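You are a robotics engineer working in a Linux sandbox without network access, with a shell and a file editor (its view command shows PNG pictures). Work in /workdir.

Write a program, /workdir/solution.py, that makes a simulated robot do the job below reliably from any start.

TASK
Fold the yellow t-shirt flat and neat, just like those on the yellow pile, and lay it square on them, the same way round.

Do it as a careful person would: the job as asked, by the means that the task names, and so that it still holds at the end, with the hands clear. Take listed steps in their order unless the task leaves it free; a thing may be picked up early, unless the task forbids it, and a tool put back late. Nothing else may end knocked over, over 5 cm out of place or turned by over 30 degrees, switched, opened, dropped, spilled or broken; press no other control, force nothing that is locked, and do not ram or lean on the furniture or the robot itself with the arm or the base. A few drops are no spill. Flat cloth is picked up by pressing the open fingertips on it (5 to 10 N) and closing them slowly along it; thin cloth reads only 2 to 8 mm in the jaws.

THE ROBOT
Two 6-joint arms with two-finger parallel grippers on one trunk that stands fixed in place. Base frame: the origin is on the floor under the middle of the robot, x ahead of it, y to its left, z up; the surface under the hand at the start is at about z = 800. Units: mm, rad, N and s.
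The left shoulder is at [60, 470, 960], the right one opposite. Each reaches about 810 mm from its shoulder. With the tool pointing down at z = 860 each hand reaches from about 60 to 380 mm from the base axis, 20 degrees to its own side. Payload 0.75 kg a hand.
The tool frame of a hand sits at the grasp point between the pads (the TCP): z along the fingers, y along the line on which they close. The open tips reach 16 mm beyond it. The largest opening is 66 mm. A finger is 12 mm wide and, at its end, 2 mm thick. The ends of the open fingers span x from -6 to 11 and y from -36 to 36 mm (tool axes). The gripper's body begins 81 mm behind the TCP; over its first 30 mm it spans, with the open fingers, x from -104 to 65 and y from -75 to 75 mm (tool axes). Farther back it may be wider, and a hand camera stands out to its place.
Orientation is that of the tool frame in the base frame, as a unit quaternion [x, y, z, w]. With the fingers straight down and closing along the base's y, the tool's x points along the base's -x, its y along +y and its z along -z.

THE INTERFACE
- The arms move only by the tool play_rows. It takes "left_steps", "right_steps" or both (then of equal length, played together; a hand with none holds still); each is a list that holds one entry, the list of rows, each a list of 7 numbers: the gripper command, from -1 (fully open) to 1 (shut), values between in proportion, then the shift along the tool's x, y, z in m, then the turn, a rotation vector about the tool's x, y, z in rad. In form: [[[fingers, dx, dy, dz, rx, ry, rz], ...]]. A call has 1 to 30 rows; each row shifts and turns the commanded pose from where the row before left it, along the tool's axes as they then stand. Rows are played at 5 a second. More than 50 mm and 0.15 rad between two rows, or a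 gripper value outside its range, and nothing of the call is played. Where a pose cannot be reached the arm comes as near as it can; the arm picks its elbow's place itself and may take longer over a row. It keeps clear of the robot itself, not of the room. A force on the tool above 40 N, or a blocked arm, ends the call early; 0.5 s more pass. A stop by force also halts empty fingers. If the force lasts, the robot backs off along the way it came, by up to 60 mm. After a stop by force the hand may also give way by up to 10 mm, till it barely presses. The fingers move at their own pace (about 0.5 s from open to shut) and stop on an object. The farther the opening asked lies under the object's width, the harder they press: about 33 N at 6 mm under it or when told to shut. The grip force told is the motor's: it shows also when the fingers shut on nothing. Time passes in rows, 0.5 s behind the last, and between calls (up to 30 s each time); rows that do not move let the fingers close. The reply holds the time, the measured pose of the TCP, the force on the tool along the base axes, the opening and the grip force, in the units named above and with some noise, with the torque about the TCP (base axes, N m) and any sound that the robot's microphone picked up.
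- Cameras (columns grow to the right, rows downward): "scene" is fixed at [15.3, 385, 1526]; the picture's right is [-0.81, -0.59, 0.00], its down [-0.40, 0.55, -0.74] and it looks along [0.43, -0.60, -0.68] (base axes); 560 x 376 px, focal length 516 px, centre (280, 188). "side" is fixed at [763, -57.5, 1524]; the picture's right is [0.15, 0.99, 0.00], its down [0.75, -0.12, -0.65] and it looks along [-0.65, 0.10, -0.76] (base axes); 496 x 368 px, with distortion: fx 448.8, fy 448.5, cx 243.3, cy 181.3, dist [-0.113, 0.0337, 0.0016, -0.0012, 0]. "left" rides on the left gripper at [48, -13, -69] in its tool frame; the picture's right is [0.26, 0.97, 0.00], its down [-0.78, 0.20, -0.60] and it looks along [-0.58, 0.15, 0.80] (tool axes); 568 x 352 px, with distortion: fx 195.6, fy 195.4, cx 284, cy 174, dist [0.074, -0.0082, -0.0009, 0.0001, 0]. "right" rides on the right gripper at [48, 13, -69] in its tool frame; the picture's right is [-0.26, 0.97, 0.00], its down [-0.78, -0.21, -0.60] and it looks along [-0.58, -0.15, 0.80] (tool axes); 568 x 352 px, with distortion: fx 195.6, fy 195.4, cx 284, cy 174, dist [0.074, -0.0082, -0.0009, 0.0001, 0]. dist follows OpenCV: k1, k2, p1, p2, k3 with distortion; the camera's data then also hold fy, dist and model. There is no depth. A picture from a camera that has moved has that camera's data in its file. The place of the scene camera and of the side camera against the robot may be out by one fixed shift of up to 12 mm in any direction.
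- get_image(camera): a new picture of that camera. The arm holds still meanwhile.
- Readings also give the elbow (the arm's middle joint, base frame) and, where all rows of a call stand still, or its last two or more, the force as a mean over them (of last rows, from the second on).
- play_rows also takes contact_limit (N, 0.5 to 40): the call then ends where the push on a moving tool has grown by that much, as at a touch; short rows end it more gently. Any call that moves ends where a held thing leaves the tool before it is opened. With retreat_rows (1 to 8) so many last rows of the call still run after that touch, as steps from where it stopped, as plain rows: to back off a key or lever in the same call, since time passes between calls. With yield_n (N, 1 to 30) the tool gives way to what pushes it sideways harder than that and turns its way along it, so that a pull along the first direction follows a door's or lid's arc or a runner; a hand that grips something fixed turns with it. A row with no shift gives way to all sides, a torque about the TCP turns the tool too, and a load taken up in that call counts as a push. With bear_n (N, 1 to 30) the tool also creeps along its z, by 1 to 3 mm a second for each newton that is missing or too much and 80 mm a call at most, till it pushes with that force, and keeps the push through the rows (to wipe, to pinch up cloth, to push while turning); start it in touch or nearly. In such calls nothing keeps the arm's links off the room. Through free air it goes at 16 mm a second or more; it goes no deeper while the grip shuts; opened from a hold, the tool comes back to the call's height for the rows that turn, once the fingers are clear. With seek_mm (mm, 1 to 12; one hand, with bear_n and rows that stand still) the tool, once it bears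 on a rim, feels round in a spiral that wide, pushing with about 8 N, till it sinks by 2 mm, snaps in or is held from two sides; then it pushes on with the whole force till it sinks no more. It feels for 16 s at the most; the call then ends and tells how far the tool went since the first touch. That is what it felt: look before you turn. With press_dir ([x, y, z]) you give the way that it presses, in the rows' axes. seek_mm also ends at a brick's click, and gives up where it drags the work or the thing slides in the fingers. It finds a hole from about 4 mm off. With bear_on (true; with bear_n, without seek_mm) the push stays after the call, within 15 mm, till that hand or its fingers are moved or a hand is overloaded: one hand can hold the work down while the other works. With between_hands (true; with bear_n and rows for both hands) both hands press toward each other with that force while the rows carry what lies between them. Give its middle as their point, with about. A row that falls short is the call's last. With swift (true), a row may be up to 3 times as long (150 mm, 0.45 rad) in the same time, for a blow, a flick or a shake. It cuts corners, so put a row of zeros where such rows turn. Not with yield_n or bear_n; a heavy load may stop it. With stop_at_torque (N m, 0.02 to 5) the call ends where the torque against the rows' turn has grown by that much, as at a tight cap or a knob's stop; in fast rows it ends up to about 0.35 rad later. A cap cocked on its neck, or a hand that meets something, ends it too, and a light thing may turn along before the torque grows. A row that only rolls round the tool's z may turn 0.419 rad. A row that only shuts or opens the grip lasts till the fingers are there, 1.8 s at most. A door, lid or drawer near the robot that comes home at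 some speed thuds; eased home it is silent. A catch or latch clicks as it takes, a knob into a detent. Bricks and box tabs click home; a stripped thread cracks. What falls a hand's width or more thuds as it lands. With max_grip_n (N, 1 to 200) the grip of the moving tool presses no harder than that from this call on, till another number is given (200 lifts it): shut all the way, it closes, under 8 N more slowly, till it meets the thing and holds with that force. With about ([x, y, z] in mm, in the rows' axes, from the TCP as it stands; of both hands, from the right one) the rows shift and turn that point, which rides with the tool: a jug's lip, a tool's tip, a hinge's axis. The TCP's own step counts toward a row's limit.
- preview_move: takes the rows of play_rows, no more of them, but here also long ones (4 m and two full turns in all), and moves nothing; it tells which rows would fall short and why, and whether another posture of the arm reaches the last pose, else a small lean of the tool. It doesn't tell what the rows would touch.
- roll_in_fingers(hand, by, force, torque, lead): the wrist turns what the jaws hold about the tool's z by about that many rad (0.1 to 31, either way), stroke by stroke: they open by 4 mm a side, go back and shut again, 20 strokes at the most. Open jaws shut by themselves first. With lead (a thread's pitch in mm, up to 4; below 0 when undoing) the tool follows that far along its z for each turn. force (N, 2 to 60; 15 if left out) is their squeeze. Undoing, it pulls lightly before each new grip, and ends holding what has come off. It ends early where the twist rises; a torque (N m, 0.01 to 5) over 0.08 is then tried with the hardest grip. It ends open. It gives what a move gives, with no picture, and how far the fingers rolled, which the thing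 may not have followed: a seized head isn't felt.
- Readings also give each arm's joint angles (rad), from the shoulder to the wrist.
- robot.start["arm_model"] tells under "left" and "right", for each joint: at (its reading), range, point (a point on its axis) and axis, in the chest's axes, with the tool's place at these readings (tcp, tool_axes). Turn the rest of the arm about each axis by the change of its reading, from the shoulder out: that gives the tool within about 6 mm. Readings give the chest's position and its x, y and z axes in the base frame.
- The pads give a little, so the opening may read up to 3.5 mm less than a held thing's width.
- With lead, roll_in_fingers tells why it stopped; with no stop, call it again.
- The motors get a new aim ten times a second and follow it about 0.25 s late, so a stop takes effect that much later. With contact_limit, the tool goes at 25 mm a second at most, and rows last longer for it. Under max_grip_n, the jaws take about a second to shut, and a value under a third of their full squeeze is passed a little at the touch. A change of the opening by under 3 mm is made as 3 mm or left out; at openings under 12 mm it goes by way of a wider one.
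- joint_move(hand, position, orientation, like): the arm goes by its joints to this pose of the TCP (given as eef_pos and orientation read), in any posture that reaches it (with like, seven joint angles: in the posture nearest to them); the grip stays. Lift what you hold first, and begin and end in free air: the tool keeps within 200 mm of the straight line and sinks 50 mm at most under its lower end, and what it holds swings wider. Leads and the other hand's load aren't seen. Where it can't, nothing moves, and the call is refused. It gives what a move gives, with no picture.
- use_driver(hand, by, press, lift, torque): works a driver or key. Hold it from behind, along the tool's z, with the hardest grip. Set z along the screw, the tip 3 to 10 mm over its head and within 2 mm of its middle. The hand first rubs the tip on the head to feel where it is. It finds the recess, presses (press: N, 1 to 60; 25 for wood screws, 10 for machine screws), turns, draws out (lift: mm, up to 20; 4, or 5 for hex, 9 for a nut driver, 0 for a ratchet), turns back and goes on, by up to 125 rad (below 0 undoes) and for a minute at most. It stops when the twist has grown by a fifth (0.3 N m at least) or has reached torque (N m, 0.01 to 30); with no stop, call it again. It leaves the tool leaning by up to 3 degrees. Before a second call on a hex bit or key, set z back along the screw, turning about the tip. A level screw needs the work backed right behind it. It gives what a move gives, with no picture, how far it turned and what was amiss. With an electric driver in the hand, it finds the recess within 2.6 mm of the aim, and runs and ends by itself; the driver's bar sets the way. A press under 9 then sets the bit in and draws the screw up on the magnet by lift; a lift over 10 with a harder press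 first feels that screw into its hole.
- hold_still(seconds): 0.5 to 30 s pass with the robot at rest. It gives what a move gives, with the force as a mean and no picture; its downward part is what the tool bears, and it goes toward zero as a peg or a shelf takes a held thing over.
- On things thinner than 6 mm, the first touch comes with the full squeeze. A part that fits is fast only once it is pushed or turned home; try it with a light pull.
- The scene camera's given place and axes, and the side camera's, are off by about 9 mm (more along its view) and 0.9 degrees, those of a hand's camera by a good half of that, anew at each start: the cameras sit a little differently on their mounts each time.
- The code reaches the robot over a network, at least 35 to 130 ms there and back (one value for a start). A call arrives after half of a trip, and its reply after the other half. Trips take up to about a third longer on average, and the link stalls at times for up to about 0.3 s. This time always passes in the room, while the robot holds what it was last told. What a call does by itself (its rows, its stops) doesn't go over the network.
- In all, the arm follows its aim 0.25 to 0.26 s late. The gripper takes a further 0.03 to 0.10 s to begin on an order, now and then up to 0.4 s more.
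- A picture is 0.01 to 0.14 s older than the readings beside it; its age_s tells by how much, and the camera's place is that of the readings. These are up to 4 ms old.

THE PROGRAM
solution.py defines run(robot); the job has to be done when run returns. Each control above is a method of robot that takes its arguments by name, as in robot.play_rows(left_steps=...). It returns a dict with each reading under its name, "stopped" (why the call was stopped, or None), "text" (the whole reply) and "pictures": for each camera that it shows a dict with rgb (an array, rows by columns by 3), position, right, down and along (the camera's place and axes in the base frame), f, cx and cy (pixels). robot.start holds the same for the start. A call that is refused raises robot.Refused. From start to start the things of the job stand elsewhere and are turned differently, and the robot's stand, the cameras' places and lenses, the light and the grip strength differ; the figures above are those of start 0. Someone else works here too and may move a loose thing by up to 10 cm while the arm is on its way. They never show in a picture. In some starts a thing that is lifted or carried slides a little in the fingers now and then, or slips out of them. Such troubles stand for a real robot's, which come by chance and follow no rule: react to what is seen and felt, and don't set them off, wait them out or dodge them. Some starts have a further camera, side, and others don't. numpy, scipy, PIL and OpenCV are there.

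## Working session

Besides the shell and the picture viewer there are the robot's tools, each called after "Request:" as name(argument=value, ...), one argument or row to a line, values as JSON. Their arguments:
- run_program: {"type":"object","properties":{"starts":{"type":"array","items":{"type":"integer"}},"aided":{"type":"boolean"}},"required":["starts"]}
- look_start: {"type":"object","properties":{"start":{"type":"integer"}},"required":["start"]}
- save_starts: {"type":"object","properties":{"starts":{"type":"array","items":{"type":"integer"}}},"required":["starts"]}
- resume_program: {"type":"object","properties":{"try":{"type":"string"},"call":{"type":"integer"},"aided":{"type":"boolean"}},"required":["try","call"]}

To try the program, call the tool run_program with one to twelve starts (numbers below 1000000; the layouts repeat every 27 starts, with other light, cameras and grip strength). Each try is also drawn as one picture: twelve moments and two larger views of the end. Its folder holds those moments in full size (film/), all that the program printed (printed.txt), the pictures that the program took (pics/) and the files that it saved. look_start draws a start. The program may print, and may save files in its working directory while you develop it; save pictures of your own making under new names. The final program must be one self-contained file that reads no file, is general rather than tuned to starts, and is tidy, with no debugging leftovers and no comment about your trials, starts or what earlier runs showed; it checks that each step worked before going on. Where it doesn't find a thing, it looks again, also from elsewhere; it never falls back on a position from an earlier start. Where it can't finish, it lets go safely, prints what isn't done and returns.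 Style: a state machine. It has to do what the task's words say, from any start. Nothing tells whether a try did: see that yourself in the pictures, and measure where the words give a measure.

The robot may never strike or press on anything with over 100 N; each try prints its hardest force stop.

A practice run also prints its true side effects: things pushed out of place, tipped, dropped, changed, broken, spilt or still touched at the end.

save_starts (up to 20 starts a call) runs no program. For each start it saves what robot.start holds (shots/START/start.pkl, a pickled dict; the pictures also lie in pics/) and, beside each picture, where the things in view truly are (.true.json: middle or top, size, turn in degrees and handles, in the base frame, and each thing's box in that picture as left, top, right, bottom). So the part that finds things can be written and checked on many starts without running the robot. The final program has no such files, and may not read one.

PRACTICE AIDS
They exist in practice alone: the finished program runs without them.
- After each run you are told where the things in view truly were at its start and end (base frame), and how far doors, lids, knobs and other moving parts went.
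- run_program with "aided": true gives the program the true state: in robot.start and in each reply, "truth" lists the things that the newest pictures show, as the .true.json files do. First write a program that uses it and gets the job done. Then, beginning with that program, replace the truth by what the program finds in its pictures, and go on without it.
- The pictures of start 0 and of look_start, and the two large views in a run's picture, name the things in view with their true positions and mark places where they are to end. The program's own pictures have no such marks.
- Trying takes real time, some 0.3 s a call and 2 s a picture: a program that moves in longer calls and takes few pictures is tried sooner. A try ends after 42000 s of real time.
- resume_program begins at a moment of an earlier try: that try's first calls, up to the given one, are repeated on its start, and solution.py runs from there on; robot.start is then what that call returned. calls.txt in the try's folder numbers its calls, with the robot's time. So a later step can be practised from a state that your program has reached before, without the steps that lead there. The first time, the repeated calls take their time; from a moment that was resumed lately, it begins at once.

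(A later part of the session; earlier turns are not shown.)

```bash
cd /workdir; cat src/d_arms.py; cat dev/hooks.py dev/r2.py tools/build.sh
```

```text
# ---------------------------------------------------------------- moving

OPEN, SHUT = 66.0, 0.0
FINGERTIP = 16.0
FAST, STEADY, SLOW = 480.0, 240.0, 130.0


class Trouble(Exception):
    """A step did not work."""


class Pose(NamedTuple):
    """Where the fingertips truly are, how the tool is turned and leans, and the opening."""
    x: float
    y: float
    z: float
    yaw: float = 0.0
    lean_x: float = 0.0
    lean_y: float = 0.0
    grip: float = OPEN

    @classmethod
    def of(cls, tcp, axes, grip):
        lean = unit(axes[:2, 2]) * np.degrees(np.arccos(np.clip(-axes[2, 2], -1, 1)))
        upright = turn([-lean[1], lean[0], 0.0]) @ axes
        return cls(*(tcp + FINGERTIP * axes[:, 2]), heading(-upright[:, 0]), *lean, grip)

    @property
    def place(self):
        return np.array([self.x, self.y])

    @property
    def lean(self):
        return np.array([self.lean_x, self.lean_y])

    @property
    def frame(self):
        axes = tool_axes(self.yaw, np.linalg.norm(self.lean), heading(self.lean))
        return np.array(self[:3]) - FINGERTIP * axes[:, 2], axes

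    def at(self, place, z, **changes):
        return self._replace(x=place[0], y=place[1], z=z, **changes)

    def moved(self, shift=(0.0, 0.0), rise=0.0, **changes):
        return self.at(self.place + shift, self.z + rise, **changes)

    def leaning(self, lean):
        return self._replace(lean_x=lean[0], lean_y=lean[1])


def outward(hand, place):
    return unit(np.asarray(place)[:2] - SHOULDER[hand][:2])


def reaches(hand, pose):
    return joint_margin(hand, *pose.frame) > 0.08


def within_reach(hand, pose):
    """The pose, leaning away from the shoulder as far as it has to."""
    for extra in np.arange(0.0, 112.0, 2.0):
        trial = pose.leaning(pose.lean + outward(hand, pose.place) * extra)
        if reaches(hand, trial):
            return trial
    raise Trouble(f'the {hand} hand cannot reach {np.round(pose[:3])}')


def placed(hand, x, y, z, yaw=0.0, lean=0.0, grip=OPEN):
    return Pose(x, y, z, yaw, *(outward(hand, (x, y)) * lean), grip)


def mirrored(x, y, z, yaw=0.0, lean=0.0, grip=OPEN):
    """Poses for both hands; y and yaw are the left one's."""
    return {hand: placed(hand, x, SIDE[hand] * y, z, SIDE[hand] * yaw, lean, grip) for hand in HANDS}


class Arms:
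    """Queues straight moves between poses and plays them as rows."""

    def __init__(self, robot):
        self.robot, self.reading = robot, dict(robot.start)
        self.calibration = Calibration()
        self.queue = []
        self.start_from_reading({hand: self.opening(hand) for hand in HANDS})

    def measured(self, hand):
        return (np.array(self.reading[hand + '_eef_pos'], float),
                Rotation.from_quat(self.reading[hand + '_orientation']).as_matrix())

    def actual(self, hand):
        return Pose.of(*self.calibration.true_pose(hand, *self.measured(hand)), self.opening(hand))

    def opening(self, hand):
        return float(self.reading[hand + '_opening'])

    def force(self, hand):
        return np.array(self.reading[hand + '_wrist_force'], float)

    def start_from_reading(self, grips):
        self.aim = {hand: self.measured(hand) for hand in HANDS}
        self.goal = {}
        for hand in HANDS:
            pose = self.actual(hand)
            waist = heading(outward(hand, pose.place))
            self.goal[hand] = pose._replace(yaw=waist + wrap(pose.yaw - waist), grip=grips[hand])

    def to(self, poses, speed=STEADY, rows=1):
        start = self.goal
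        end = {hand: within_reach(hand, poses[hand]) if hand in poses else start[hand] for hand in HANDS}
        for hand in poses:
            change = np.subtract(end[hand], start[hand])
            length = max(np.linalg.norm(change[:3]), 5.8 * np.linalg.norm(change[3:6]))
            rows = max(rows, int(np.ceil(5 * length / speed - 1e-6)))
        for share in np.arange(1, rows + 1) / rows:
            row = dict(start)
            for hand in poses:
                row[hand] = within_reach(hand, Pose(*(np.array(start[hand]) * (1 - share) + np.array(end[hand]) * share)))
            self.queue.append(row)
        self.goal = end
        return self

    def shift(self, hands, shift=(0.0, 0.0), rise=0.0, speed=STEADY, rows=1, **changes):
        return self.to({hand: self.goal[hand].moved(shift, rise, **changes) for hand in hands}, speed, rows)

    def wait(self, rows=1):
        return self.to({}, rows=rows)

    def play(self):
        queue, self.queue = self.queue, []
        for first in range(0, len(queue), 28):
            self.play_rows(queue[first:first + 28])

    def play_rows(self, queue):
        steps, aim = {hand: [] for hand in HANDS}, dict(self.aim)
        for row in queue:
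            for hand in HANDS:
                place, axes = aim[hand]
                new_place, new_axes = self.calibration.motor_pose(hand, *row[hand].frame)
                shift = axes.T @ (new_place - place) / 1000
                rotation = Rotation.from_matrix(axes.T @ new_axes).as_rotvec()
                shift *= min(1.0, 0.148 / (np.linalg.norm(shift) + 1e-9))
                rotation *= min(1.0, 0.44 / (np.linalg.norm(rotation) + 1e-9))
                steps[hand].append([float(np.clip(1 - 2 * row[hand].grip / OPEN, -1, 1)), *shift.tolist(), *rotation.tolist()])
                aim[hand] = place + axes @ shift * 1000, axes @ Rotation.from_rotvec(rotation).as_matrix()
        rows = np.array(steps['left'] + steps['right'])
        swift = np.linalg.norm(rows[:, 1:4], axis=1).max() > 0.0497 or np.linalg.norm(rows[:, 4:], axis=1).max() > 0.149
        try:
            reply = self.robot.play_rows(left_steps=[steps['left']], right_steps=[steps['right']], swift=bool(swift))
        except self.robot.Refused as refusal:
            self.goal = {hand: Pose.of(*self.calibration.true_pose(hand, *self.aim[hand]), queue[0][hand].grip)
                         for hand in HANDS}
            raise Trouble(f'a move was refused: {refusal}')
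        self.reading.update(reply)
        self.aim = aim
        behind = max(np.linalg.norm(self.measured(hand)[0] - aim[hand][0]) for hand in HANDS)
        if reply['stopped'] or behind > 55:
            self.start_from_reading({hand: SHUT if self.opening(hand) < 20 else self.opening(hand) for hand in HANDS})
            raise Trouble(reply['stopped'] or 'a move fell short')

    def view(self, hand):
        reply = self.robot.get_image(camera=hand)
        self.reading.update(reply)
        return self.calibration.correct(View(hand, reply['pictures'][hand], *self.measured(hand)))

    def views(self, poses):
        self.to(poses, FAST).wait().play()
        return [self.view(hand) for hand in poses]


# ---------------------------------------------------------------- handling cloth

PRESS = 11.0
HELD = 1.5


class Grasp(NamedTuple):
    """Where one fingertip presses on the cloth, and in which direction and how far off the other comes down."""
    spot: np.ndarray
    way: np.ndarray
    yaw_near: float = 0.0
    span: float = 50.0
    askew: tuple = (-40, 40)
    floor: float = TABLE


def pinch_pose(hand, grasp):
    """The pose with level fingertips that is most upright and square to the rim, and its direction out."""
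    options = sorted((lean + 1.2 * abs(askew), lean, askew) for lean in range(0, 44, 3)
                     for askew in range(grasp.askew[0], grasp.askew[1] + 1, 10))
    for _, lean, askew in options:
        way = direction(heading(grasp.way) + askew)
        middle = grasp.spot + way * grasp.span / 2
        across = left_of(way) * (1.0 if left_of(way) @ outward(hand, middle) > 0 else -1.0)
        yaw = grasp.yaw_near + wrap(heading(way) - 90 - grasp.yaw_near, 180)
        for yaw in (yaw, yaw - 180 * np.sign(yaw)):
            pose = Pose(*middle, grasp.floor + 6 * np.sin(np.radians(lean)), yaw, *(across * lean), grasp.span)
            if reaches(hand, pose.moved(rise=-PRESS)) and reaches(hand, pose.moved(rise=25.0)):
                return pose, way
    raise Trouble(f'the {hand} hand cannot reach the cloth')


def pinch(arms, grasps, hover=45.0):
    """Presses the open fingertips down across the rims and closes them slowly."""
    plans = {hand: pinch_pose(hand, grasp) for hand, grasp in grasps.items()}
    arms.to({hand: pose.moved(rise=hover + 40) for hand, (pose, _) in plans.items()}, FAST)
    arms.to({hand: pose.moved(rise=hover) for hand, (pose, _) in plans.items()}).play()
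    pressed = {hand: pose.moved(-outward(hand, pose.place) * 0.4 * PRESS, -PRESS) for hand, (pose, _) in plans.items()}
    closed = {hand: pressed[hand].moved(-way * pose.grip / 5, grip=SHUT) for hand, (pose, way) in plans.items()}
    try:
        arms.to(pressed, SLOW).wait().to(closed, rows=5).wait().play()
    except Trouble as trouble:
        if 'left the tool' not in str(trouble):
            raise
        arms.to(closed, rows=2).wait(2).play()
    arms.goal = {**arms.goal, **closed}
    check_hold(arms, grasps)


def check_hold(arms, hands):
    for hand in hands:
        if arms.opening(hand) < HELD:
            raise Trouble(f'the {hand} hand holds no cloth')


def let_go(arms, away, opening=45.0):
    """Opens the hands and draws them up and off the cloth, each in its direction."""
    arms.shift(away, rise=1.0, grip=opening).wait()
    arms.to({hand: arms.goal[hand].moved(way * 25, 35) for hand, way in away.items()}, SLOW + 60)
    arms.shift(away, rise=60.0, speed=FAST, grip=OPEN)
    return arms


def release_flap(arms, hands, way, opening=26.0):
    """Opens a little and draws back along the flap, so that its end falls flat."""
    arms.shift(hands, way * opening / 3, grip=opening).wait()
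    arms.shift(hands, way * 45, 12.0, SLOW)
    arms.shift(hands, way * 10, 70.0, FAST)
    return arms


# ================================================================ DEV ONLY
import pickle, time, os, traceback
np.set_printoptions(precision=1, suppress=True, linewidth=220)
DEV = dict(state='', n=0, t0=time.time(), calls=0)
def LOG(*a):
    with open('log.txt', 'a') as f: print(*a, file=f)
_play, _view = Arms.play_rows, Arms.view
def play_rows(self, queue):
    t = self.reading['time_s']; DEV['calls'] += 1; err = None
    try: _play(self, queue)
    except Trouble as e: err = e
    o = f"  #{DEV['calls']} rows={len(queue)} t={self.reading['time_s']} dt={self.reading['time_s']-t:.1f} wall={time.time()-DEV['t0']:.0f}"
    for h in HANDS:
        if queue[0][h] != queue[-1][h] or queue[-1][h].grip < 1:
            a = self.actual(h); g = queue[-1][h]
            o += f"\n      {h[0]} {np.array(g[:6]).round().astype(int).tolist()} err={np.subtract(a[:3], g[:3])} F={self.force(h)} open={a.grip}"
    extra = [l for l in self.reading['text'].split('\n') if not l.startswith(('time_s', 'left', 'right', 'chest', 'stops so far'))]
    LOG(o, extra or '', err or '')
    if err: raise err
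    if DEV.get('peek') and any(queue[-1][h].grip < 1 and queue[0][h] != queue[-1][h] for h in HANDS) and max(queue[-1][h].z for h in HANDS if queue[-1][h].grip < 1) > 800:
        peek(self, 'side' if 'side' in self.robot.start['pictures'] or DEV.get('side') else 'scene')
        for c in DEV.get('also', {}).get(DEV['state'], []): peek(self, c)
def view(self, hand):
    v = _view(self, hand); DEV['n'] += 1; DEV['calls'] += 1
    pickle.dump({'pic': v.picture, 'cam': hand, 'rep': {k: x for k, x in self.reading.items() if k != 'pictures'}}, open(f"v{DEV['n']:03d}_{DEV['state']}_{hand}.pkl", 'wb'))
    DEV.setdefault('piles', []).extend(t for t in self.reading.get('truth', []) if 'folded' in t['name'])
    return v
Arms.play_rows, Arms.view = play_rows, view
def peek(arms, cam):
    r = arms.robot.get_image(camera=cam); p = r['pictures'][cam]; DEV['calls'] += 1
    arms.reading.update({k: v for k, v in r.items() if k != 'truth'})
    cv2.imwrite(f"k{DEV['calls']:03d}_{DEV['state']}_{cam}.png", p['rgb'][..., ::-1])
def save(job, state):
    d = {k: ('NT', type(v).__name__, tuple(v)) if hasattr(v, '_fields') else v for k, v in vars(job).items() if k != 'arms' and isinstance(v, (int, float, str, tuple, list, dict, np.ndarray))}
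    if job.shirt is not None: d['shirt'] = ('PATCH', job.shirt.outline)
    d['has_side'] = 'side' in job.arms.robot.start['pictures'] or DEV.get('side', False)
    pickle.dump(dict(job=d, errors=job.arms.calibration.errors, aim=job.arms.aim, goal={h: tuple(p) for h, p in job.arms.goal.items()}, state=state, calls=DEV['calls'], n=DEV['n'],
                     key=[job.arms.reading[k] for k in ('time_s', 'left_eef_pos', 'right_eef_pos')]), open(f"s{DEV['calls']:03d}_{state}.pk", 'wb'))
    pickle.dump(job.arms.calibration.errors, open('cal.pk', 'wb'))
def restore(job):
    import glob
    r = job.arms.reading; best = None
    if r['time_s'] < 1: return None
    for f in sorted(glob.glob('/workdir/runs/*/s[0-9]*.pk')):
        D = pickle.load(open(f, 'rb')); k = D['key']
        e = abs(k[0]-r['time_s'])*.3+np.abs(np.subtract(k[1], r['left_eef_pos'])).sum()+np.abs(np.subtract(k[2], r['right_eef_pos'])).sum()
        if best is None or e < best[0]: best = e, f, D
    e, f, D = best; LOG('restored', f, e); print('restored', f, round(e, 1))
    for k, v in D['job'].items():
        if isinstance(v, tuple) and isinstance(v[0], str) and v[0] == 'NT': v = globals()[v[1]](*v[2])
        elif isinstance(v, tuple) and isinstance(v[0], str) and v[0] == 'PATCH':
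            S = Sight([], Grid(150, 950, -850, 460, 2.0)); S.seen[:] = True; v = Patch(S, v[1])
        setattr(job, k, v)
    DEV['side'] = D['job'].get('has_side')
    job.arms.calibration.errors = D['errors']; job.arms.aim = D['aim']; job.arms.goal = {h: Pose(*p) for h, p in D['goal'].items()}
    DEV['calls'], DEV['n'] = D['calls'], D['n']
    return D['state']
def note(job, state):
    DEV['state'] = state; save(job, state); LOG('==', state, 'call', DEV['calls'], 't', job.arms.reading['time_s'])
    for t in job.arms.reading.get('truth', []):
        if t['name'] == 'yellow t-shirt': LOG('   truth', np.array(t['own_corners'], int).tolist(), 'neck', t['neck'], 'open', t['lies_open'])
def face_down(job):
    t = [t for t in job.arms.reading['truth'] if t['name'] == 'yellow t-shirt'][0]
    d = np.linalg.norm(np.array(t['own_corners'])[2:, :2] - job.side.place(CUFF_TOP), axis=1)
    return d[1] < d[0]
Job.face_down = face_down
def run(robot):
    job = Job(robot); start = int(os.getcwd().split('start')[-1].split('_')[0])
    job.lays = 0
    job.twist = [50, 75][start % 2]; job.tilt = [0, 30][start // 2 % 2]; job.extra = 0
    job.hem_y = 140.0; job.peak = [150.0, 100.0][start // 4 % 2]
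    state = restore(job) or 'calibrate'
    DEV['peek'] = True; DEV['also'] = {'carry': ['scene', 'right'], 'fold_half': ['scene', 'right'], 'fold_near': ['left'], 'lay_flat': ['left']}
    print('twist', job.twist, job.tilt, job.peak)
    while state != 'done' and job.lays < 4:
        note(job, state)
        if state == 'carry':
            t = max(DEV['piles'], key=lambda t: t['centre'][2]); LOG(t)
            job.pile = Box(np.array(t['centre'][:2], float), direction(wrap(t['yaw'], 90)), 244.0, 215.0); job.pile_top = 850.0
        try: new = getattr(job, state)()
        except Trouble as e:
            print(state, 'TROUBLE', e); LOG('TROUBLE', e); job.arms.queue.clear(); return
        if state == 'assess':
            S = job.shirt; g = S.sight.green[S.mask]
            print(new, 'assess misfit %.1f area %d green' % (job.side.misfit, S.area / 1000), np.round([(g > k).mean() * 100 for k in (.05, .1, .15)]))
        if state in ('check_strip', 'check_pack'): print(state, job.box)
        state = new
    note(job, state)
#!/bin/bash
cd /workdir; cat src/[a-y]_*.py dev/hooks.py dev/$1.py > solution.py; python3 -m py_compile solution.py && echo built
```

```bash
cd /workdir; cat src/a_geom.py src/c_sight.py
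```

```text
"""Fold the yellow t-shirt and lay it on the yellow pile.

Lengths are in mm, angles in degrees unless a name says otherwise; all places are in the base frame.
"""
from typing import NamedTuple

import cv2
import numpy as np
from scipy.spatial import cKDTree
from scipy.spatial.transform import Rotation

TABLE = 800.0
HANDS = ('left', 'right')
SIDE = {'left': 1.0, 'right': -1.0}
SHOULDER = {'left': np.array([60.0, 470.0, 960.0]), 'right': np.array([60.0, -470.0, 960.0])}
UPPER_ARM, FOREARM, HAND, CRANK = 305.9, 300.0, 200.0, 0.196
JOINT_LOW = np.array([-3.0, -1.81, 0.35, -3.0, -1.8, -3.0])
JOINT_HIGH = np.array([3.0, 1.2, 3.05, 3.0, 2.17, 3.0])
UP = np.array([0.0, 0.0, 1.0])
AHEAD, LEFT = np.array([1.0, 0.0]), np.array([0.0, 1.0])


# ---------------------------------------------------------------- geometry

def unit(v):
    return np.asarray(v, float) / max(np.linalg.norm(v), 1e-9)


def heading(v):
    return float(np.degrees(np.arctan2(v[1], v[0])))


def direction(angle):
    return np.array([np.cos(np.radians(angle)), np.sin(np.radians(angle))])


def left_of(v):
    return np.array([-v[1], v[0]])


def wrap(angle, period=360.0):
    return (angle + period / 2) % period - period / 2


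def turn(vector):
    return Rotation.from_rotvec(np.radians(vector)).as_matrix()


def tool_axes(yaw, lean=0.0, toward=0.0):
    """Fingers down and closing along y, turned by yaw, then leaning their tips toward a heading."""
    x, y = direction(toward)
    return turn([y * lean, -x * lean, 0.0]) @ turn(UP * yaw) @ np.diag([-1.0, 1.0, -1.0])


def joint_angles(hand, place, axes):
    """Waist, shoulder, elbow, roll, pitch and turn (rad) for a tool pose; None if it is too far."""
    wrist = place - HAND * axes[:, 2] - SHOULDER[hand]
    waist, out = np.arctan2(wrist[1], wrist[0]), np.hypot(wrist[0], wrist[1])
    cosine = (wrist @ wrist - UPPER_ARM ** 2 - FOREARM ** 2) / (2 * UPPER_ARM * FOREARM)
    if abs(cosine) > 1:
        return None
    elbow = np.arccos(cosine)
    shoulder = np.arctan2(out, wrist[2]) - np.arctan2(FOREARM * np.sin(elbow), UPPER_ARM + FOREARM * cosine)
    m = Rotation.from_euler('ZY', [waist, shoulder + elbow]).as_matrix().T @ axes
    roll, pitch, spin = np.arctan2(m[1, 2], m[0, 2]), np.arccos(np.clip(m[2, 2], -1, 1)), np.arctan2(m[2, 1], -m[2, 0])
    if abs(roll) > np.pi / 2 + 0.6:
        roll, pitch, spin = roll - np.sign(roll) * np.pi, -pitch, spin - np.sign(spin) * np.pi
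    return np.array([waist, shoulder - CRANK, elbow + CRANK, roll, pitch, spin])


def joint_margin(hand, place, axes):
    q = joint_angles(hand, place, axes)
    return -1.0 if q is None else float(np.minimum(q - JOINT_LOW, JOINT_HIGH - q).min())


def joint_lines(hand, place, axes):
    """The direction of each joint's axis and a point on it."""
    q = joint_angles(hand, place, axes)
    if q is None:
        return np.zeros((6, 3)), np.zeros((6, 3))
    out = np.array([np.cos(q[0]), np.sin(q[0]), 0.0])
    across, base = np.cross(UP, out), SHOULDER[hand]
    elbow = base + UPPER_ARM * (out * np.sin(q[1] + CRANK) + UP * np.cos(q[1] + CRANK))
    fore = out * np.sin(q[1] + q[2]) + UP * np.cos(q[1] + q[2])
    wrist = elbow + FOREARM * fore
    pitch = Rotation.from_rotvec(fore * q[3]).apply(across)
    return np.array([UP, across, across, fore, pitch, axes[:, 2]]), np.array([base, base, elbow, wrist, wrist, wrist])


def displaced(lines, offsets, place):
    """Where joint offsets (degrees) carry a point of the hand, and how they turn the hand."""
    rotation = np.eye(3)
    for step, point in zip(turn(lines[0] * offsets[:, None])[::-1], lines[1][::-1]):
        place, rotation = point + step @ (place - point), step @ rotation
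    return place, rotation


class Grid:
    """A raster on a level plane: rows run from far to near, columns from left to right."""

    def __init__(self, near, far, right, left, step):
        self.origin, self.step = np.array([far, left], float), step
        self.shape = (int((far - near) / step), int((left - right) / step))
        self.places = self.place(np.stack(np.indices(self.shape)[::-1], -1))

    def place(self, pixel):
        return self.origin - np.asarray(pixel, float)[..., ::-1] * self.step

    def pixel(self, place):
        return ((self.origin - np.asarray(place, float)[..., :2]) / self.step)[..., ::-1]

    def read(self, image, place):
        u, v = np.moveaxis(np.rint(self.pixel(place)).astype(int), -1, 0)
        return image[np.clip(v, 0, self.shape[0] - 1), np.clip(u, 0, self.shape[1] - 1)]

    def fill(self, polygon):
        image = np.zeros(self.shape, np.uint8)
        return cv2.fillPoly(image, [np.rint(self.pixel(polygon) * 8).astype(np.int32)], 1, shift=3) > 0


def disc(radius):
    return cv2.getStructuringElement(cv2.MORPH_ELLIPSE, (2 * int(radius) + 1,) * 2)


def morph(mask, operation, radius):
    return cv2.morphologyEx(mask.astype(np.uint8), operation, disc(radius)) > 0


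# ---------------------------------------------------------------- seeing cloth

class Sight:
    """What some views show together on a level plane: yellow cloth, green print and bare ground."""

    def __init__(self, views, grid, height=TABLE + 4):
        self.grid = grid
        total, share, greenness = (np.zeros(grid.shape, np.float32) for _ in range(3))
        self.bare = np.zeros(grid.shape, bool)
        for view in views:
            yellow, green, weight = self.classify(view, grid, height)
            total += weight
            share += weight * yellow
            greenness += weight * green
            self.bare |= (yellow < 0.15) & (weight > 0.1 * weight.max())
        self.seen = total > 0
        self.yellow = self.seen & (share > 0.5 * total) & ~self.bare
        self.green = greenness / (total + 1e-9)

    @staticmethod
    def classify(view, grid, height):
        """How yellow (0 to 1) and how green each cell looks, and how sharply the view sees it."""
        tone = np.log(cv2.GaussianBlur(view.rgb, (0, 0), 0.6) + 8)
        redness, warmth = tone[..., 0] - tone[..., 1], tone[..., 1] - tone[..., 2]
        light = cv2.GaussianBlur(view.rgb.max(-1), (0, 0), 1.0)
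        dark = light < 0.45 * np.percentile(light, 85)
        fingers = morph(morph(dark, cv2.MORPH_OPEN, 3), cv2.MORPH_DILATE, 4)
        flat, seen = view.flatten(np.dstack([warmth - 1.5 * redness, redness, fingers]), grid, height)
        seen &= flat[..., 2] < 0.01
        drop = view.position[2] - height
        distance = np.hypot(np.linalg.norm(grid.places - view.position[:2], axis=-1), drop)
        seen &= distance < 2.3 * drop
        if seen.sum() < 500:
            return np.zeros((3, *grid.shape), np.float32)
        index = flat[..., 0]
        wood = np.percentile(index[seen], 20)
        wood = np.median(index[seen & (index < wood + 0.12)])
        coloured = seen & (index > wood + 0.18)
        if coloured.sum() < 200:
            return np.zeros(grid.shape), np.zeros(grid.shape), seen * (drop / distance ** 2) ** 2
        cloth = np.percentile(index[coloured], 30)
        yellow = np.clip((index - wood) / (cloth - wood), 0, 1)
        return yellow, np.median(flat[..., 1][coloured]) - flat[..., 1], seen * (drop / distance ** 2) ** 2

    def patches(self, least=4000.0):
        """The patches of cloth larger than an area, the largest first."""
        mask = morph(morph(self.yellow, cv2.MORPH_CLOSE, 2), cv2.MORPH_OPEN, 2)
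        outlines, _ = cv2.findContours(mask.astype(np.uint8), cv2.RETR_EXTERNAL, cv2.CHAIN_APPROX_NONE)
        found = [Patch(self, self.grid.place(o[:, 0])) for o in outlines if cv2.contourArea(o) * self.grid.step ** 2 > least]
        return sorted(found, key=lambda patch: -patch.area)


class Box(NamedTuple):
    centre: np.ndarray
    along: np.ndarray
    length: float
    width: float

    def point(self, along=0.0, across=0.0):
        return self.centre + self.along * along + left_of(self.along) * across


class Patch:
    """The outline of a piece of cloth."""

    def __init__(self, sight, outline):
        self.sight, self.grid, self.outline = sight, sight.grid, outline
        self.mask = self.grid.fill(outline)
        self.points = self.grid.places[self.mask]
        self.area = len(self.points) * self.grid.step ** 2
        self.centre = self.points.mean(0)
        rim = morph(self.mask, cv2.MORPH_DILATE, 2) & ~self.mask
        self.hidden = max(float((~sight.seen[part]).mean()) for part in (rim, self.mask))

    def tip(self, way, near=None, within=np.inf):
        """The point of the outline that lies farthest along a direction."""
        ring = resampled(self.outline, 2.0)
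        if near is not None:
            gap = np.linalg.norm(ring - near, axis=1)
            ring = ring[gap <= max(within, gap.min())]
        reach = ring @ way
        close = (reach > reach.max() - 3) & (np.linalg.norm(ring - ring[np.argmax(reach)], axis=1) < 20)
        return ring[close].mean(0)

    def around(self, place, radius):
        return self.points[np.linalg.norm(self.points - place, axis=1) < radius]

    def box(self, way):
        """The smallest rectangle round the patch, its first axis being the one nearest to a direction."""
        angle = cv2.minAreaRect(self.outline.astype(np.float32))[2]
        along = direction(heading(way) + wrap(angle - heading(way), 90))
        axes = np.array([along, left_of(along)])
        low, high = (self.outline @ axes.T).min(0), (self.outline @ axes.T).max(0)
        return Box((low + high) / 2 @ axes, along, *(high - low))

    def flaps(self):
        """(end, outward direction, score) of the parts that stick out; those between two notches come first."""
        ring = resampled(self.outline, 3.0)
        hull = cv2.convexHull(ring.astype(np.float32))
        depth = np.array([cv2.pointPolygonTest(hull, point, True) for point in ring.tolist()])
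        around = np.arange(1, 34)
        found = []
        for i in np.flatnonzero(depth < 2.0):
            before, after = (i - around) % len(ring), (i + around) % len(ring)
            notches = np.array([before[np.argmax(depth[before] + around * 0.05)], after[np.argmax(depth[after] + around * 0.05)]])
            root, chord = ring[notches].mean(0), np.diff(ring[notches], axis=0)[0]
            way = unit([chord[1], -chord[0]])
            way *= np.sign(way @ (ring[i] - root) + 1e-9)
            part = ring[np.concatenate([before, after])]
            middle = part[np.argmin(np.abs((part - root) @ unit(chord)) + 1e3 * ((part - root) @ way < 0))]
            length = (middle - root) @ way
            found.append((middle, way, 3 * depth[notches].min() + 40 * length / (np.linalg.norm(chord) + 20)))
        flaps = []
        for flap in sorted(found, key=lambda flap: -flap[2]):
            if all(np.linalg.norm(flap[0] - other[0]) > 60 for other in flaps):
                flaps.append(flap)
        return flaps


def resampled(outline, step):
    """A closed outline, smoothed a little, with evenly spaced points."""
    ring = sum(np.roll(outline, shift, 0) for shift in range(-2, 3)) / 5
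    ring = np.vstack([ring, ring[:1]])
    run = np.concatenate([[0.0], np.cumsum(np.linalg.norm(np.diff(ring, axis=0), axis=1))])
    return np.column_stack([np.interp(np.arange(0, run[-1], step), run, column) for column in ring.T])


# One side of a flat t-shirt: along the seam from the hem, and outward from the seam.
BODY_WIDTH = 348.0
ARMPIT, CUFF_LOW, CUFF_TOP, SHOULDER_END = np.array([(288.0, 0.0), (287.0, 36.0), (374.0, 86.0), (432.0, 0.0)])
SIDE_LINE = np.vstack([np.linspace((60.0, 0.0), ARMPIT, 14), np.linspace(ARMPIT, CUFF_LOW, 5),
                       np.linspace(CUFF_LOW, CUFF_TOP, 9), np.linspace(CUFF_TOP, SHOULDER_END, 9)])
HEM_LINE = np.vstack([np.linspace((180.0, 0.0), (0.0, 0.0), 10), np.linspace((0.0, 0.0), (0.0, -BODY_WIDTH), 17),
                      np.linspace((0.0, -BODY_WIDTH), (180.0, -BODY_WIDTH), 10)])


class Side(NamedTuple):
    """A side seam with its sleeve, as found in an outline."""
    origin: np.ndarray
    along: np.ndarray
    out: np.ndarray
    misfit: float

    def place(self, local):
        return self.origin + np.asarray(local) @ np.array([self.along, self.out])

    def local(self, place):
        return (place - self.origin) @ np.array([self.along, self.out]).T

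    def opposite(self):
        return self._replace(origin=self.place((0.0, -BODY_WIDTH)), out=-self.out)


def find_sides(patch, line, anchor):
    """Where a line of the shirt's pattern lies on the outline, the best fit first.

    The anchor is a distance from the hem at which the line has 180 mm of straight seam behind it.
    """
    ring = resampled(patch.outline, 3.0)
    tree = cKDTree(ring)
    turning = np.sign(cv2.contourArea(ring.astype(np.float32), True))
    guesses = []
    for i in range(0, len(ring), 2):
        for way in (1, -1):
            along = unit(ring[i] - ring[(i - 60 * way) % len(ring)])
            side = Side(ring[i] - along * anchor, along, -left_of(along) * way * turning, 0.0)
            guesses.append(side._replace(misfit=np.minimum(tree.query(side.place(line))[0], 30).mean()))
    fitted = []
    for side in sorted(guesses, key=lambda side: side.misfit)[:16]:
        for _ in range(12):
            points = side.place(line)
            gap, nearest = tree.query(points)
            weight = 1 / (1 + (gap / 8) ** 2)
            mine, theirs = (np.average(p, 0, weight) for p in (points, ring[nearest]))
            m = ((points - mine) * weight[:, None]).T @ (ring[nearest] - theirs)
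            spin = turn(UP * heading([m[0, 0] + m[1, 1], m[0, 1] - m[1, 0]]))[:2, :2]
            side = Side(theirs + spin @ (side.origin - mine), spin @ side.along, spin @ side.out, np.sqrt((gap ** 2).mean()))
        fitted.append(side)
    sides = []
    for side in sorted(fitted, key=lambda side: side.misfit):
        if all(np.linalg.norm(side.place(CUFF_TOP) - other.place(CUFF_TOP)) > 60 for other in sides):
            sides.append(side)
    return sides
```

```bash
cd /workdir; cat src/b_view.py; cat tools/seq.py tools/mont.py tools/dry.py /tmp/d2.py; ls runs/010_start13 runs/010_start13/film; cat runs/010_start13/printed.txt
```

```text
# ---------------------------------------------------------------- cameras

class View:
    """A picture from a hand's camera, with the pose that the motors told for it."""

    def __init__(self, hand, picture, place, axes):
        self.hand, self.picture, self.tool = hand, picture, axes
        self.lines = joint_lines(hand, place, axes)
        self.told = np.array(picture['position'], float), np.column_stack([picture[k] for k in ('right', 'down', 'along')])
        self.position, self.axes = self.told
        self.rgb = np.asarray(picture['rgb'], np.float32)

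    def pose(self, errors):
        """The camera's pose under six joint offsets and the turn and shift of its mount."""
        position, rotation = displaced(self.lines, errors[:6], self.told[0] + self.tool @ errors[9:])
        return position, rotation @ turn(self.tool @ errors[6:9]) @ self.told[1]

    def project(self, points):
        x, y, z = np.moveaxis((points - self.position) @ self.axes, -1, 0)
        x, y = x / np.maximum(z, 1e-3), y / np.maximum(z, 1e-3)
        seen = (z > 1) & (x * x + y * y < 3.2)
        r2 = np.minimum(x * x + y * y, 4.0)
        k1, k2, p1, p2, k3 = self.picture.get('dist', np.zeros(5))
        k = 1 + r2 * (k1 + r2 * (k2 + r2 * k3))
        x, y = x * k + 2 * p1 * x * y + p2 * (r2 + 2 * x * x), y * k + p1 * (r2 + 2 * y * y) + 2 * p2 * x * y
        u = self.picture['cx'] + self.picture['f'] * x
        v = self.picture['cy'] + self.picture.get('fy', self.picture['f']) * y
        return u, v, seen & (u >= 1) & (u <= self.rgb.shape[1] - 2) & (v >= 1) & (v <= self.rgb.shape[0] - 2)

    def flatten(self, image, grid, height=TABLE):
        """The image as it falls on a level plane, and where it does."""
        u, v, seen = self.project(np.dstack([grid.places, np.full(grid.shape, height)]))
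        u, v = (np.where(seen, w, -9).astype(np.float32) for w in (u, v))
        return cv2.remap(image.astype(np.float32), u, v, cv2.INTER_LINEAR), seen

    def rays(self, places, height=TABLE):
        return (np.column_stack([places, np.full(len(places), height)]) - self.position) @ self.axes


def landing(position, axes, rays, height=TABLE):
    rays = rays @ axes.T
    return position[:2] + rays[:, :2] * (height - position[2]) / rays[:, 2:]


class Calibration:
    """The offsets of each arm's joints and camera, found by making pictures of the bench agree."""

    SPREAD = np.array([1.0, 0.5, 0.5, 2.2, 1.8, 2.5, 0.35, 0.35, 0.35, 3.0, 3.0, 3.0])
    GRID = Grid(250, 830, -800, 480, 2.5)
    PATCH = 13

    def __init__(self):
        self.errors = {hand: np.zeros(12) for hand in HANDS}

    def correct(self, view):
        view.position, view.axes = view.pose(self.errors[view.hand])
        return view

    def true_pose(self, hand, place, axes):
        place, rotation = displaced(joint_lines(hand, place, axes), self.errors[hand][:6], place)
        return place, rotation @ axes

    def motor_pose(self, hand, place, axes):
        place, rotation = displaced(joint_lines(hand, place, axes), -self.errors[hand][:6], place)
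        return place, rotation @ axes

    def texture(self, view):
        """The bench's grain and marks seen from above, without cloth and fingers."""
        smooth = cv2.GaussianBlur(view.rgb, (0, 0), 1.5) + 2
        foreign = (smooth[..., 2] < 0.53 * smooth[..., 1]) | (smooth.max(-1) < 70)
        foreign = morph(morph(foreign, cv2.MORPH_OPEN, 3), cv2.MORPH_DILATE, 6)
        tone = np.log(view.rgb[..., 1] + 5) + np.log(view.rgb[..., 2] + 5)
        flat, seen = view.flatten(np.dstack([tone, foreign]), self.GRID)
        steep = np.linalg.norm(self.GRID.places - view.position[:2], axis=-1) < 1.7 * (view.position[2] - TABLE)
        good = (seen & steep & (flat[..., 1] < 0.01)).astype(np.float32)
        fine, coarse = (cv2.GaussianBlur(flat[..., 0] * good, (0, 0), s) / (cv2.GaussianBlur(good, (0, 0), s) + 1e-6)
                        for s in (1.0, 5.0))
        image = (np.tanh((fine - coarse) / 0.15) * good).astype(np.float32)
        inner = cv2.erode(good, np.ones((self.PATCH + 6,) * 2), borderValue=0).astype(np.uint8)
        marks = cv2.goodFeaturesToTrack(image, 50, 0.01, 11, mask=inner, blockSize=9)
        return image, inner, np.zeros((0, 2), int) if marks is None else marks[:, 0].astype(int)

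    def match(self, first, second, reach):
        """Rows of (pixel in the first, pixel in the second, sharpness along both axes)."""
        half, rows = self.PATCH, []
        source, target = np.pad(first[0], half), np.pad(second[0], half + reach)
        for u, v in first[2]:
            if not second[1][v, u]:
                continue
            score = cv2.matchTemplate(target[v:v + 2 * (half + reach) + 1, u:u + 2 * (half + reach) + 1],
                                      source[v:v + 2 * half + 1, u:u + 2 * half + 1], cv2.TM_CCOEFF_NORMED)
            _, best, _, (i, j) = cv2.minMaxLoc(score)
            if best < 0.6 or min(i, j) == 0 or max(i, j) == 2 * reach:
                continue
            before, after = np.array([score[j, i - 1], score[j - 1, i]]), np.array([score[j, i + 1], score[j + 1, i]])
            bend = 2 * best - before - after + 1e-5
            found = np.array([u + i - reach, v + j - reach]) + (after - before) / (2 * bend)
            rows.append([u, v, *found, *np.sqrt(np.minimum(bend, 0.08) / (1.1 - best))])
        return np.array(rows).reshape(-1, 6)

    def solve(self, views):
        """Fits the offsets; returns how many marks agree afterwards."""
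        agreed = 0
        for reach, scales in ((24, (15, 6, 3)), (10, (4, 2)), (4, (1.5,))):
            textures = [self.texture(self.correct(view)) for view in views]
            links = []
            for a, b in np.ndindex(len(views), len(views)):
                rows = self.match(textures[a], textures[b], reach) if a != b else []
                if len(rows):
                    links.append((a, b, views[a].rays(self.GRID.place(rows[:, :2])),
                                  views[b].rays(self.GRID.place(rows[:, 2:4])), rows[:, :3:-1]))
            if not links:
                return 0
            for scale in scales:
                agreed = self.adjust(views, links, scale)
        for view in views:
            self.correct(view)
        return agreed

    def adjust(self, views, links, scale):
        spread = np.tile(self.SPREAD, 2)

        def gaps(x):
            poses = [view.pose(x.reshape(2, 12)[HANDS.index(view.hand)]) for view in views]
            return np.vstack([(landing(*poses[a], p) - landing(*poses[b], q)) * w for a, b, p, q, w in links])

        x = np.concatenate([self.errors[hand] for hand in HANDS])
        gap = gaps(x)
        slope = np.stack([(gaps(x + 0.01 * step) - gap) / 0.01 for step in np.eye(24)], -1)
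        change = np.zeros(24)
        for _ in range(12):
            miss = np.linalg.norm(gap + slope @ change, axis=1)
            weight = 1 / (1 + (miss / scale) ** 2) / (3 * scale)
            change = np.linalg.lstsq(np.vstack([(slope * weight[:, None, None]).reshape(-1, 24), np.diag(1 / spread)]),
                                     np.concatenate([-(gap * weight[:, None]).ravel(), -x / spread]), rcond=None)[0]
        self.errors = dict(zip(HANDS, (x + change).reshape(2, 12)))
        return int((miss < 1.5).sum())
"""seq.py RUN starts|all states [res] [box]: ortho photos of each group of views made in these states"""
exec(open('/workdir/tools/st.py').read().split("if __name__")[0])
def groups(d,states):
    out=[]; last=None
    for f in sorted(glob.glob(d+'/v*.pkl')):
        st=os.path.basename(f)[5:].rsplit('_',1)[0]; t=pickle.load(open(f,'rb'))['rep']['time_s']
        if last is None or st!=last[0] or t-last[1]>5: out.append((st,[]))
        out[-1][1].append(f); last=st,t
    return [g for g in out if g[0] in states]
if __name__=='__main__':
    res=float(sys.argv[4]) if len(sys.argv)>4 else 2.; box=eval(sys.argv[5]) if len(sys.argv)>5 else (240,760,-380,320); G=Grid(*box,res); ims=[]; lab=[]
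    for d in runs(sys.argv[1]):
        if sys.argv[2]!='all' and d.split('start')[1].split('_')[0] not in sys.argv[2].split(','): continue
        C=calib(d)
        for st,F in groups(d,sys.argv[3].split(',')):
            V=[C.correct(load(f)) for f in F]; im=photo(V,G); ticks(im,G)
            for p in Sight(V,G).patches()[:1]: draw(im,G,p.outline)
            marks(im,G,F[-1]); ims.append(im); lab.append(d.split('/')[-1].replace('start','')+' '+st)
    sheet(ims,int(1800/G.shape[1]),'/workdir/view/a.png',lab)
import sys, cv2, numpy as np, pickle
# mont.py out cols scale files...
out, cols, sc = sys.argv[1], int(sys.argv[2]), float(sys.argv[3])
ims=[]
for f in sys.argv[4:]:
    im = pickle.load(open(f,'rb'))['pic']['rgb'][...,::-1].copy() if f.endswith('pkl') else cv2.imread(f)
    im = cv2.resize(im,None,fx=sc,fy=sc,interpolation=cv2.INTER_CUBIC if sc>1 else cv2.INTER_AREA)
    cv2.putText(im,f.split('/')[-1].rsplit('.',1)[0],(4,16),0,0.55,(0,0,255),2); ims.append(im)
H=max(i.shape[0] for i in ims); W=max(i.shape[1] for i in ims)
rows=-(-len(ims)//cols); S=np.zeros((rows*H,cols*W,3),np.uint8)
for k,i in enumerate(ims): S[k//cols*H:k//cols*H+i.shape[0],k%cols*W:k%cols*W+i.shape[1]]=i
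cv2.imwrite(out,S)
"""dry-run against a kinematic stub that serves stored pictures warped to the asked pose (flat world)"""
import sys, pickle, json, os, numpy as np
src=open('/workdir/solution.py').read()
g={}; exec(src,g); Rot=g['Rotation']
class Stub:
    class Refused(Exception): pass
    def __init__(s):
        s.start=pickle.load(open('/workdir/shots/0/start.pkl','rb')); s.cur=dict(s.start); s.cur['text']=''; s.cur['stopped']=None
    def play_rows(s,**k):
        for h in ('left','right'):
            q0=None
            p=np.array(s.cur[h+'_eef_pos'],float); R=Rot.from_quat(s.cur[h+'_orientation']).as_matrix(); rows=k[h+'_steps'][0]; n=len(rows); assert n<=30
            f=3 if k.get('swift') else 1
            for r in rows:
                assert np.linalg.norm(r[1:4])<=0.05*f and np.linalg.norm(r[4:])<=0.15*f and abs(r[0])<=1,r
                p=p+R@np.array(r[1:4])*1000; R=R@Rot.from_rotvec(r[4:]).as_matrix()
                q=g['joint_angles'](h,p,R); m=g['joint_margin'](h,p,R)
                if m<0.02: print('   !! margin',h,p.round(),round(m,2),g['DEV']['state'])
                elif q0 is not None and np.abs(q-q0).max()>0.7: print('   !! jump',h,p.round(),(q-q0).round(1),g['DEV']['state'])
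                q0=q
                low=min((p+R@np.array([a,b,-81]))[2] for a in (-104,65) for b in (-75,75))
                if low<812: print('   !! low body',h,p.round(),round(low),g['DEV']['state'])
            s.cur[h+'_eef_pos']=p; s.cur[h+'_orientation']=Rot.from_matrix(R).as_quat(); s.cur[h+'_opening']=max(4.5,33*(1-rows[-1][0]))
            s.cur[h+'_wrist_force']=[0,-7*g['SIDE'][h],0]
        s.cur['time_s']=round(s.cur['time_s']+n*.2+.6,1); return dict(s.cur)
    def get_image(s,camera): return dict(s.cur)
os.makedirs('/tmp/dry',exist_ok=True); os.chdir('/tmp/dry'); os.system('rm -f /tmp/dry/*')
def patch(poly):
    G=g['Grid'](200,950,-800,460,2.); S=g['Sight']([],G); S.seen[:]=True; S.yellow=G.fill(np.array(poly,float)); return S.patches()[0]
def job(E):
    J=g['Job'](Stub()); J.edge=E; J.twist=45; J.lays=0; J.peak=150.; J.survey=lambda thorough=False: ([J.arms.to(s,480).wait().play() for s in [g['mirrored'](E-10,135,1165,0,3)]+[g['mirrored'](E+110,200,1115,-90,5)]*thorough],J.shirt)[1]
    J.shirt_patches=lambda v:[J.shirt]; J.arms.view=lambda h: None
    return J
exec(open(sys.argv[1] if os.path.isabs(sys.argv[1]) else '/workdir/'+sys.argv[1]).read())
half=np.array([(0,0),(288,0),(287,36),(374,86),(432,0),(480,-112),(470,-164)],float)
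def shirt(o,ang,cut=None):
    full=np.vstack([half,(half*[1,-1]-[0,348])[::-1]])
    if cut: full[:,1]=np.maximum(full[:,1],-cut)
    a=g['direction'](ang); return patch(np.array(o)+full@np.array([a,-g['left_of'](a)]))
def step(J,name):
    g['DEV']['state']=name; t=J.arms.reading['time_s']; g['LOG']('==',name); getattr(J,name)(); return f"{name} {J.arms.reading['time_s']-t:.0f}"
for E,tw,hh in ((270,50,'k'),(270,75,'t'),(320,50,'t'),(320,75,'k')):
    J=job(E); J.twist=tw; J.tilt=30; J.extra=0; J.face_down=lambda: J.lays>=2; J.half_hand=hh; J.hem_y=140.; o=[]; print(E,tw,hh)
    c=np.array([E+230,-100]); J.shirt=patch(c+np.array([(100,70),(100,-50),(40,-50),(40,-110),(-40,-110),(-40,-50),(-100,-50),(-100,70)])); o.append(step(J,'hang_out'))
    x=E+150; J.shirt=patch([(x-20,10),(x+90,-100),(x,-285),(x-70,-100)]); o.append(step(J,'take_tail')); o.append(step(J,'spread'))
    J.shirt=shirt((E+360,245),-132,200) if hh=='k' else patch([(E+45,-174),(E+290,-174),(E+300,-240),(E+375,-240),(E+375,240),(E+300,240),(E+290,174),(E+45,174)]); o.append(step(J,'assess')); o.append(step(J,'lay_flat'))
    J.shirt=shirt((E+118,235),-90,282); o.append(step(J,'assess')); o.append(step(J,'lay_flat'))
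    o.append(step(J,'assess')); o.append(step(J,'fold_near'))
    f=max(E+235,540); y=J.hem_y; J.shirt=patch([(f,y),(f,y-484),(f-215,y-484),(f-215,y)]); o.append(step(J,'check_strip')); o.append(step(J,'fold_half'))
    J.shirt=patch([(f,y-235),(f,y-484),(f-215,y-484),(f-215,y-235)]); o.append(step(J,'check_pack')); o.append(step(J,'find_pile'))
    J.pile=g['Box'](np.array([530.,-650]),g['direction'](15 if tw else -15),244.,215.); J.pile_top=850.; o.append(step(J,'carry')); o.append(step(J,'inspect')); print(o,J.arms.reading['time_s'])
runs/010_start13:
cal.pk
calls.txt
film
film.png
k028_hang_out_side.png
k030_take_tail_side.png
k036_take_tail_side.png
k038_spread_side.png
k051_lay_flat_side.png
k052_lay_flat_left.png
k054_lay_flat_side.png
k055_lay_flat_left.png
k066_fold_near_side.png
k067_fold_near_left.png
k069_fold_near_side.png
k070_fold_near_left.png
k081_fold_half_side.png
k082_fold_half_scene.png
k083_fold_half_right.png
k100_carry_side.png
k101_carry_scene.png
k102_carry_right.png
k104_carry_side.png
k105_carry_scene.png
k106_carry_right.png
log.txt
pics
printed.txt
s000_calibrate.pk
s018_hang_out.pk
s028_take_tail.pk
s036_spread.pk
s041_assess.pk
s047_lay_flat.pk
s056_assess.pk
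s062_fold_near.pk
s071_check_strip.pk
s077_fold_half.pk
s084_check_pack.pk
s090_find_pile.pk
s096_carry.pk
solution.py
v001_calibrate_left.pkl
v002_calibrate_right.pkl
v003_calibrate_left.pkl
v004_calibrate_right.pkl
v005_calibrate_left.pkl
v006_calibrate_right.pkl
v007_calibrate_left.pkl
v008_calibrate_right.pkl
v009_calibrate_left.pkl
v010_calibrate_right.pkl
v011_calibrate_left.pkl
v012_calibrate_right.pkl
v013_hang_out_right.pkl
v014_hang_out_right.pkl
v015_hang_out_right.pkl
v016_take_tail_left.pkl
v017_take_tail_left.pkl
v018_assess_left.pkl
v019_assess_right.pkl
v020_assess_left.pkl
v021_assess_right.pkl
v022_assess_left.pkl
v023_assess_right.pkl
v024_assess_left.pkl
v025_assess_right.pkl
v026_check_strip_left.pkl
v027_check_strip_right.pkl
v028_check_strip_left.pkl
v029_check_strip_right.pkl
v030_check_pack_right.pkl
v031_check_pack_right.pkl
v032_check_pack_right.pkl
v033_find_pile_right.pkl
v034_find_pile_right.pkl
v035_find_pile_right.pkl

runs/010_start13/film:
00_0s.png
01_12s.png
02_25s.png
03_44s.png
04_55s.png
05_67s.png
06_80s.png
07_93s.png
08_104s.png
09_118s.png
10_129s.png
11_136s.png
twist 75 0 100.0
lay_flat assess misfit 3.1 area 130 green [0. 0. 0.]
fold_near assess misfit 3.3 area 120 green [0. 0. 0.]
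check_strip Box(centre=array([432.9, -70.7]), along=array([ 0.1, -1. ]), length=np.float64(471.72523344019265), width=np.float64(258.2463792300479))
check_pack Box(centre=array([ 448.8, -182.7]), along=array([ 0.1, -1. ]), length=np.float64(242.25632317619872), width=np.float64(260.153887939335))
carry TROUBLE a move fell short
```

```bash
cd /workdir; export OMP_NUM_THREADS=1; python3 tools/mont.py view/a.png 4 0.9 runs/010_start13/k051* runs/010_start13/k054* runs/010_start13/k066* runs/010_start13/k069* runs/010_start13/k08[123]* runs/010_start13/k10*; sed -n '/== fold_near/,$p' runs/010_start13/log.txt | cut -c1-260
```

```text
== fold_near call 62 t 79.8
   truth [[420, 258, 802], [585, 224, 806], [515, -116, 838], [293, -102, 804]] neck [516.0, -212.0, 802.0] open 0.66
  #63 rows=4 t=81.7 dt=1.9 wall=1110
      l [418, 234, 845, -98, 0, 0] err=[-1.  -2.3 10.6] F=[-0.4  0.   0.6] open=50.4
      r [293, -93, 845, 96, 0, 0] err=[6.4 0.2 4.6] F=[0.9 1.1 0.9] open=50.0  
  #64 rows=10 t=84.2 dt=2.5 wall=1150
      l [424, 235, 789, -98, 0, 0] err=[ 0.2 -4.6 12. ] F=[-4.3  2.2 12.3] open=3.2
      r [301, -96, 789, 96, 0, 0] err=[ 5.8  2.8 11.8] F=[-1.6 -4.5 13.7] open=4.0  
  #65 rows=6 t=86.0 dt=1.8 wall=1185
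      l [339, 120, 825, -97, 0, 0] err=[-4.4  3.5 -2.6] F=[-0.4  1.8 -1.6] open=2.9
      r [220, -203, 845, 97, 0, 0] err=[ 1.2 -1.2 -4.5] F=[ 3.2  3.1 -1.1] open=3.2  
  #68 rows=9 t=88.7 dt=2.7 wall=1239
      l [299, 120, 818, -97, -30, 0] err=[-1.1 -1.2  4.2] F=[-2.7  1.8  1.5] open=2.9
      r [423, -203, 818, 97, -30, 0] err=[1.3 0.6 4.8] F=[-5.  -2.5  0.9] open=2.9  
  #71 rows=5 t=90.4 dt=1.7 wall=1277
      l [363, 120, 900, -97, -30, 0] err=[ -2.6   2.9 -16. ] F=[-0.5  0.2 -0.9] open=25.9
      r [487, -203, 900, 97, -27, 2] err=[ 0.4  1.3 -5.5] F=[-5.1 -3.1 -1.6] open=25.9  
== check_strip call 71 t 90.4
   truth [[281, 143, 802], [482, 149, 806], [489, -194, 834], [441, -201, 819]] neck [470.0, -293.0, 802.0] open 0.61
  #72 rows=8 t=92.7 dt=2.3 wall=1291
      l [258, 135, 1165, 0, 2, -3] err=[  3.4  -0.9 -11.8] F=[ 1.2  0.  -1.4] open=65.9
      r [258, -135, 1165, 0, 2, 3] err=[  4.5   5.7 -13.3] F=[ 0.1  0.  -1.7] open=65.9  
  #75 rows=7 t=95.0 dt=2.3 wall=1299
      l [378, 200, 1115, -90, 4, -3] err=[-2.3  2.7  3. ] F=[ 0.9 -0.8  2.1] open=65.9
      r [378, -200, 1115, 90, 4, 3] err=[-1.8  2.2  4.1] F=[0.  0.2 1. ] open=65.9  
== fold_half call 77 t 95.0
   truth [[281, 143, 802], [482, 149, 806], [489, -194, 835], [441, -201, 819]] neck [470.0, -293.0, 802.0] open 0.61
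  #78 rows=12 t=98.6 dt=3.6 wall=1310
      l [288, 440, 1100, 0, 0, 0] err=[ 0.1  1.  -3.6] F=[2.1 0.  0.1] open=65.9
      r [390, 154, 849, 38, 31, 24] err=[5.1 2.7 4.8] F=[0.7 0.3 1.5] open=48.2  
  #79 rows=10 t=101.2 dt=2.6 wall=1359
      r [394, 143, 793, 38, 31, 24] err=[ 5.7  5.1 13.6] F=[2.3 6.1 9.8] open=4.0  
  #80 rows=13 t=104.4 dt=3.2 wall=1432
      r [458, -255, 832, 38, -5, 35] err=[ 0.8 -0.9  2. ] F=[-2.5 -0.7  1. ] open=4.0  
  #84 rows=5 t=106.3 dt=1.9 wall=1479
      r [467, -318, 914, 38, -5, 35] err=[ -4.1   0.8 -10.5] F=[ 0.7  0.2 -1. ] open=25.9  
== check_pack call 84 t 106.3
   truth [[453, -205, 825], [435, -183, 823], [487, -227, 825], [443, -203, 813]] neck [470.0, -293.0, 802.0] open 0.31
  #85 rows=6 t=108.1 dt=1.8 wall=1491
      r [339, -188, 1120, 0, 0, 0] err=[-4.2 -3.4  2.6] F=[-2.7 -4.1 -2.9] open=65.5  
  #87 rows=7 t=110.2 dt=2.1 wall=1497
      r [459, -263, 1120, 90, 0, 0] err=[-1.1  1.4  3.2] F=[-4.4 -1.9 -3.8] open=65.5  
  #89 rows=12 t=113.5 dt=3.3 wall=1505
      r [459, -153, 1120, -80, 8, 6] err=[ 1.8 -2.7  2.6] F=[-4.3 -3.2 -3.8] open=65.5  
== find_pile call 90 t 113.5
   truth [[453, -205, 825], [435, -183, 823], [487, -227, 825], [443, -203, 813]] neck [470.0, -293.0, 802.0] open 0.31
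  #91 rows=6 t=115.7 dt=2.2 wall=1511
      r [390, -560, 1150, 0, 0, 0] err=[-2.2 -0.6 -5.8] F=[-1.9  0.5 -1.5] open=65.5  
  #93 rows=7 t=117.8 dt=2.1 wall=1518
      r [510, -635, 1150, 90, 9, -3] err=[-1.8 -0.3 -0.5] F=[-5.5  2.5 -3.5] open=65.5  
  #95 rows=12 t=120.8 dt=3.0 wall=1527
      r [510, -525, 1150, -80, 4, 0] err=[ 2.9 -3.4 -4.6] F=[ 1.9 -0.5  1.5] open=65.5  
== carry call 96 t 120.8
   truth [[453, -205, 825], [435, -183, 823], [487, -227, 825], [443, -203, 813]] neck [470.0, -293.0, 802.0] open 0.31
{'name': 'folded yellow t-shirt', 'centre': [468.0, -679.0, 840.0], 'size': [215.0, 244.0, 21.0], 'yaw': -90.0, 'tilt': 0, 'foot_top_z': [830.0, 850.0]}
  #97 rows=7 t=123.0 dt=2.2 wall=1534
      r [436, -67, 860, 6, 0, 0] err=[0.8 3.7 4.3] F=[0.5 0.2 1.7] open=62.6  
  #98 rows=10 t=125.6 dt=2.6 wall=1581
      r [435, -83, 789, 6, 0, 0] err=[ 6.4  7.4 14. ] F=[ 2.6  4.6 14. ] open=4.3  
  #99 rows=11 t=128.4 dt=2.8 wall=1641
      r [455, -242, 1101, 6, 0, 0] err=[ 1.2 -0.9  0.7] F=[-5.1 -2.2 -3.5] open=3.6  
  #103 rows=16 t=132.6 dt=4.2 wall=1729
      r [615, -679, 1101, -90, 24, -9] err=[  1.1   1.4 -11.5] F=[ 0.8 -0.2 -0.9] open=3.2  
  #107 rows=13 t=135.8 dt=3.2 wall=1806
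      r [384, -679, 864, -90, 42, -27] err=[49.7  1.9 48.4] F=[ 2.8 -1.5 -1.3] open=3.2  a move fell short
TROUBLE a move fell short
```

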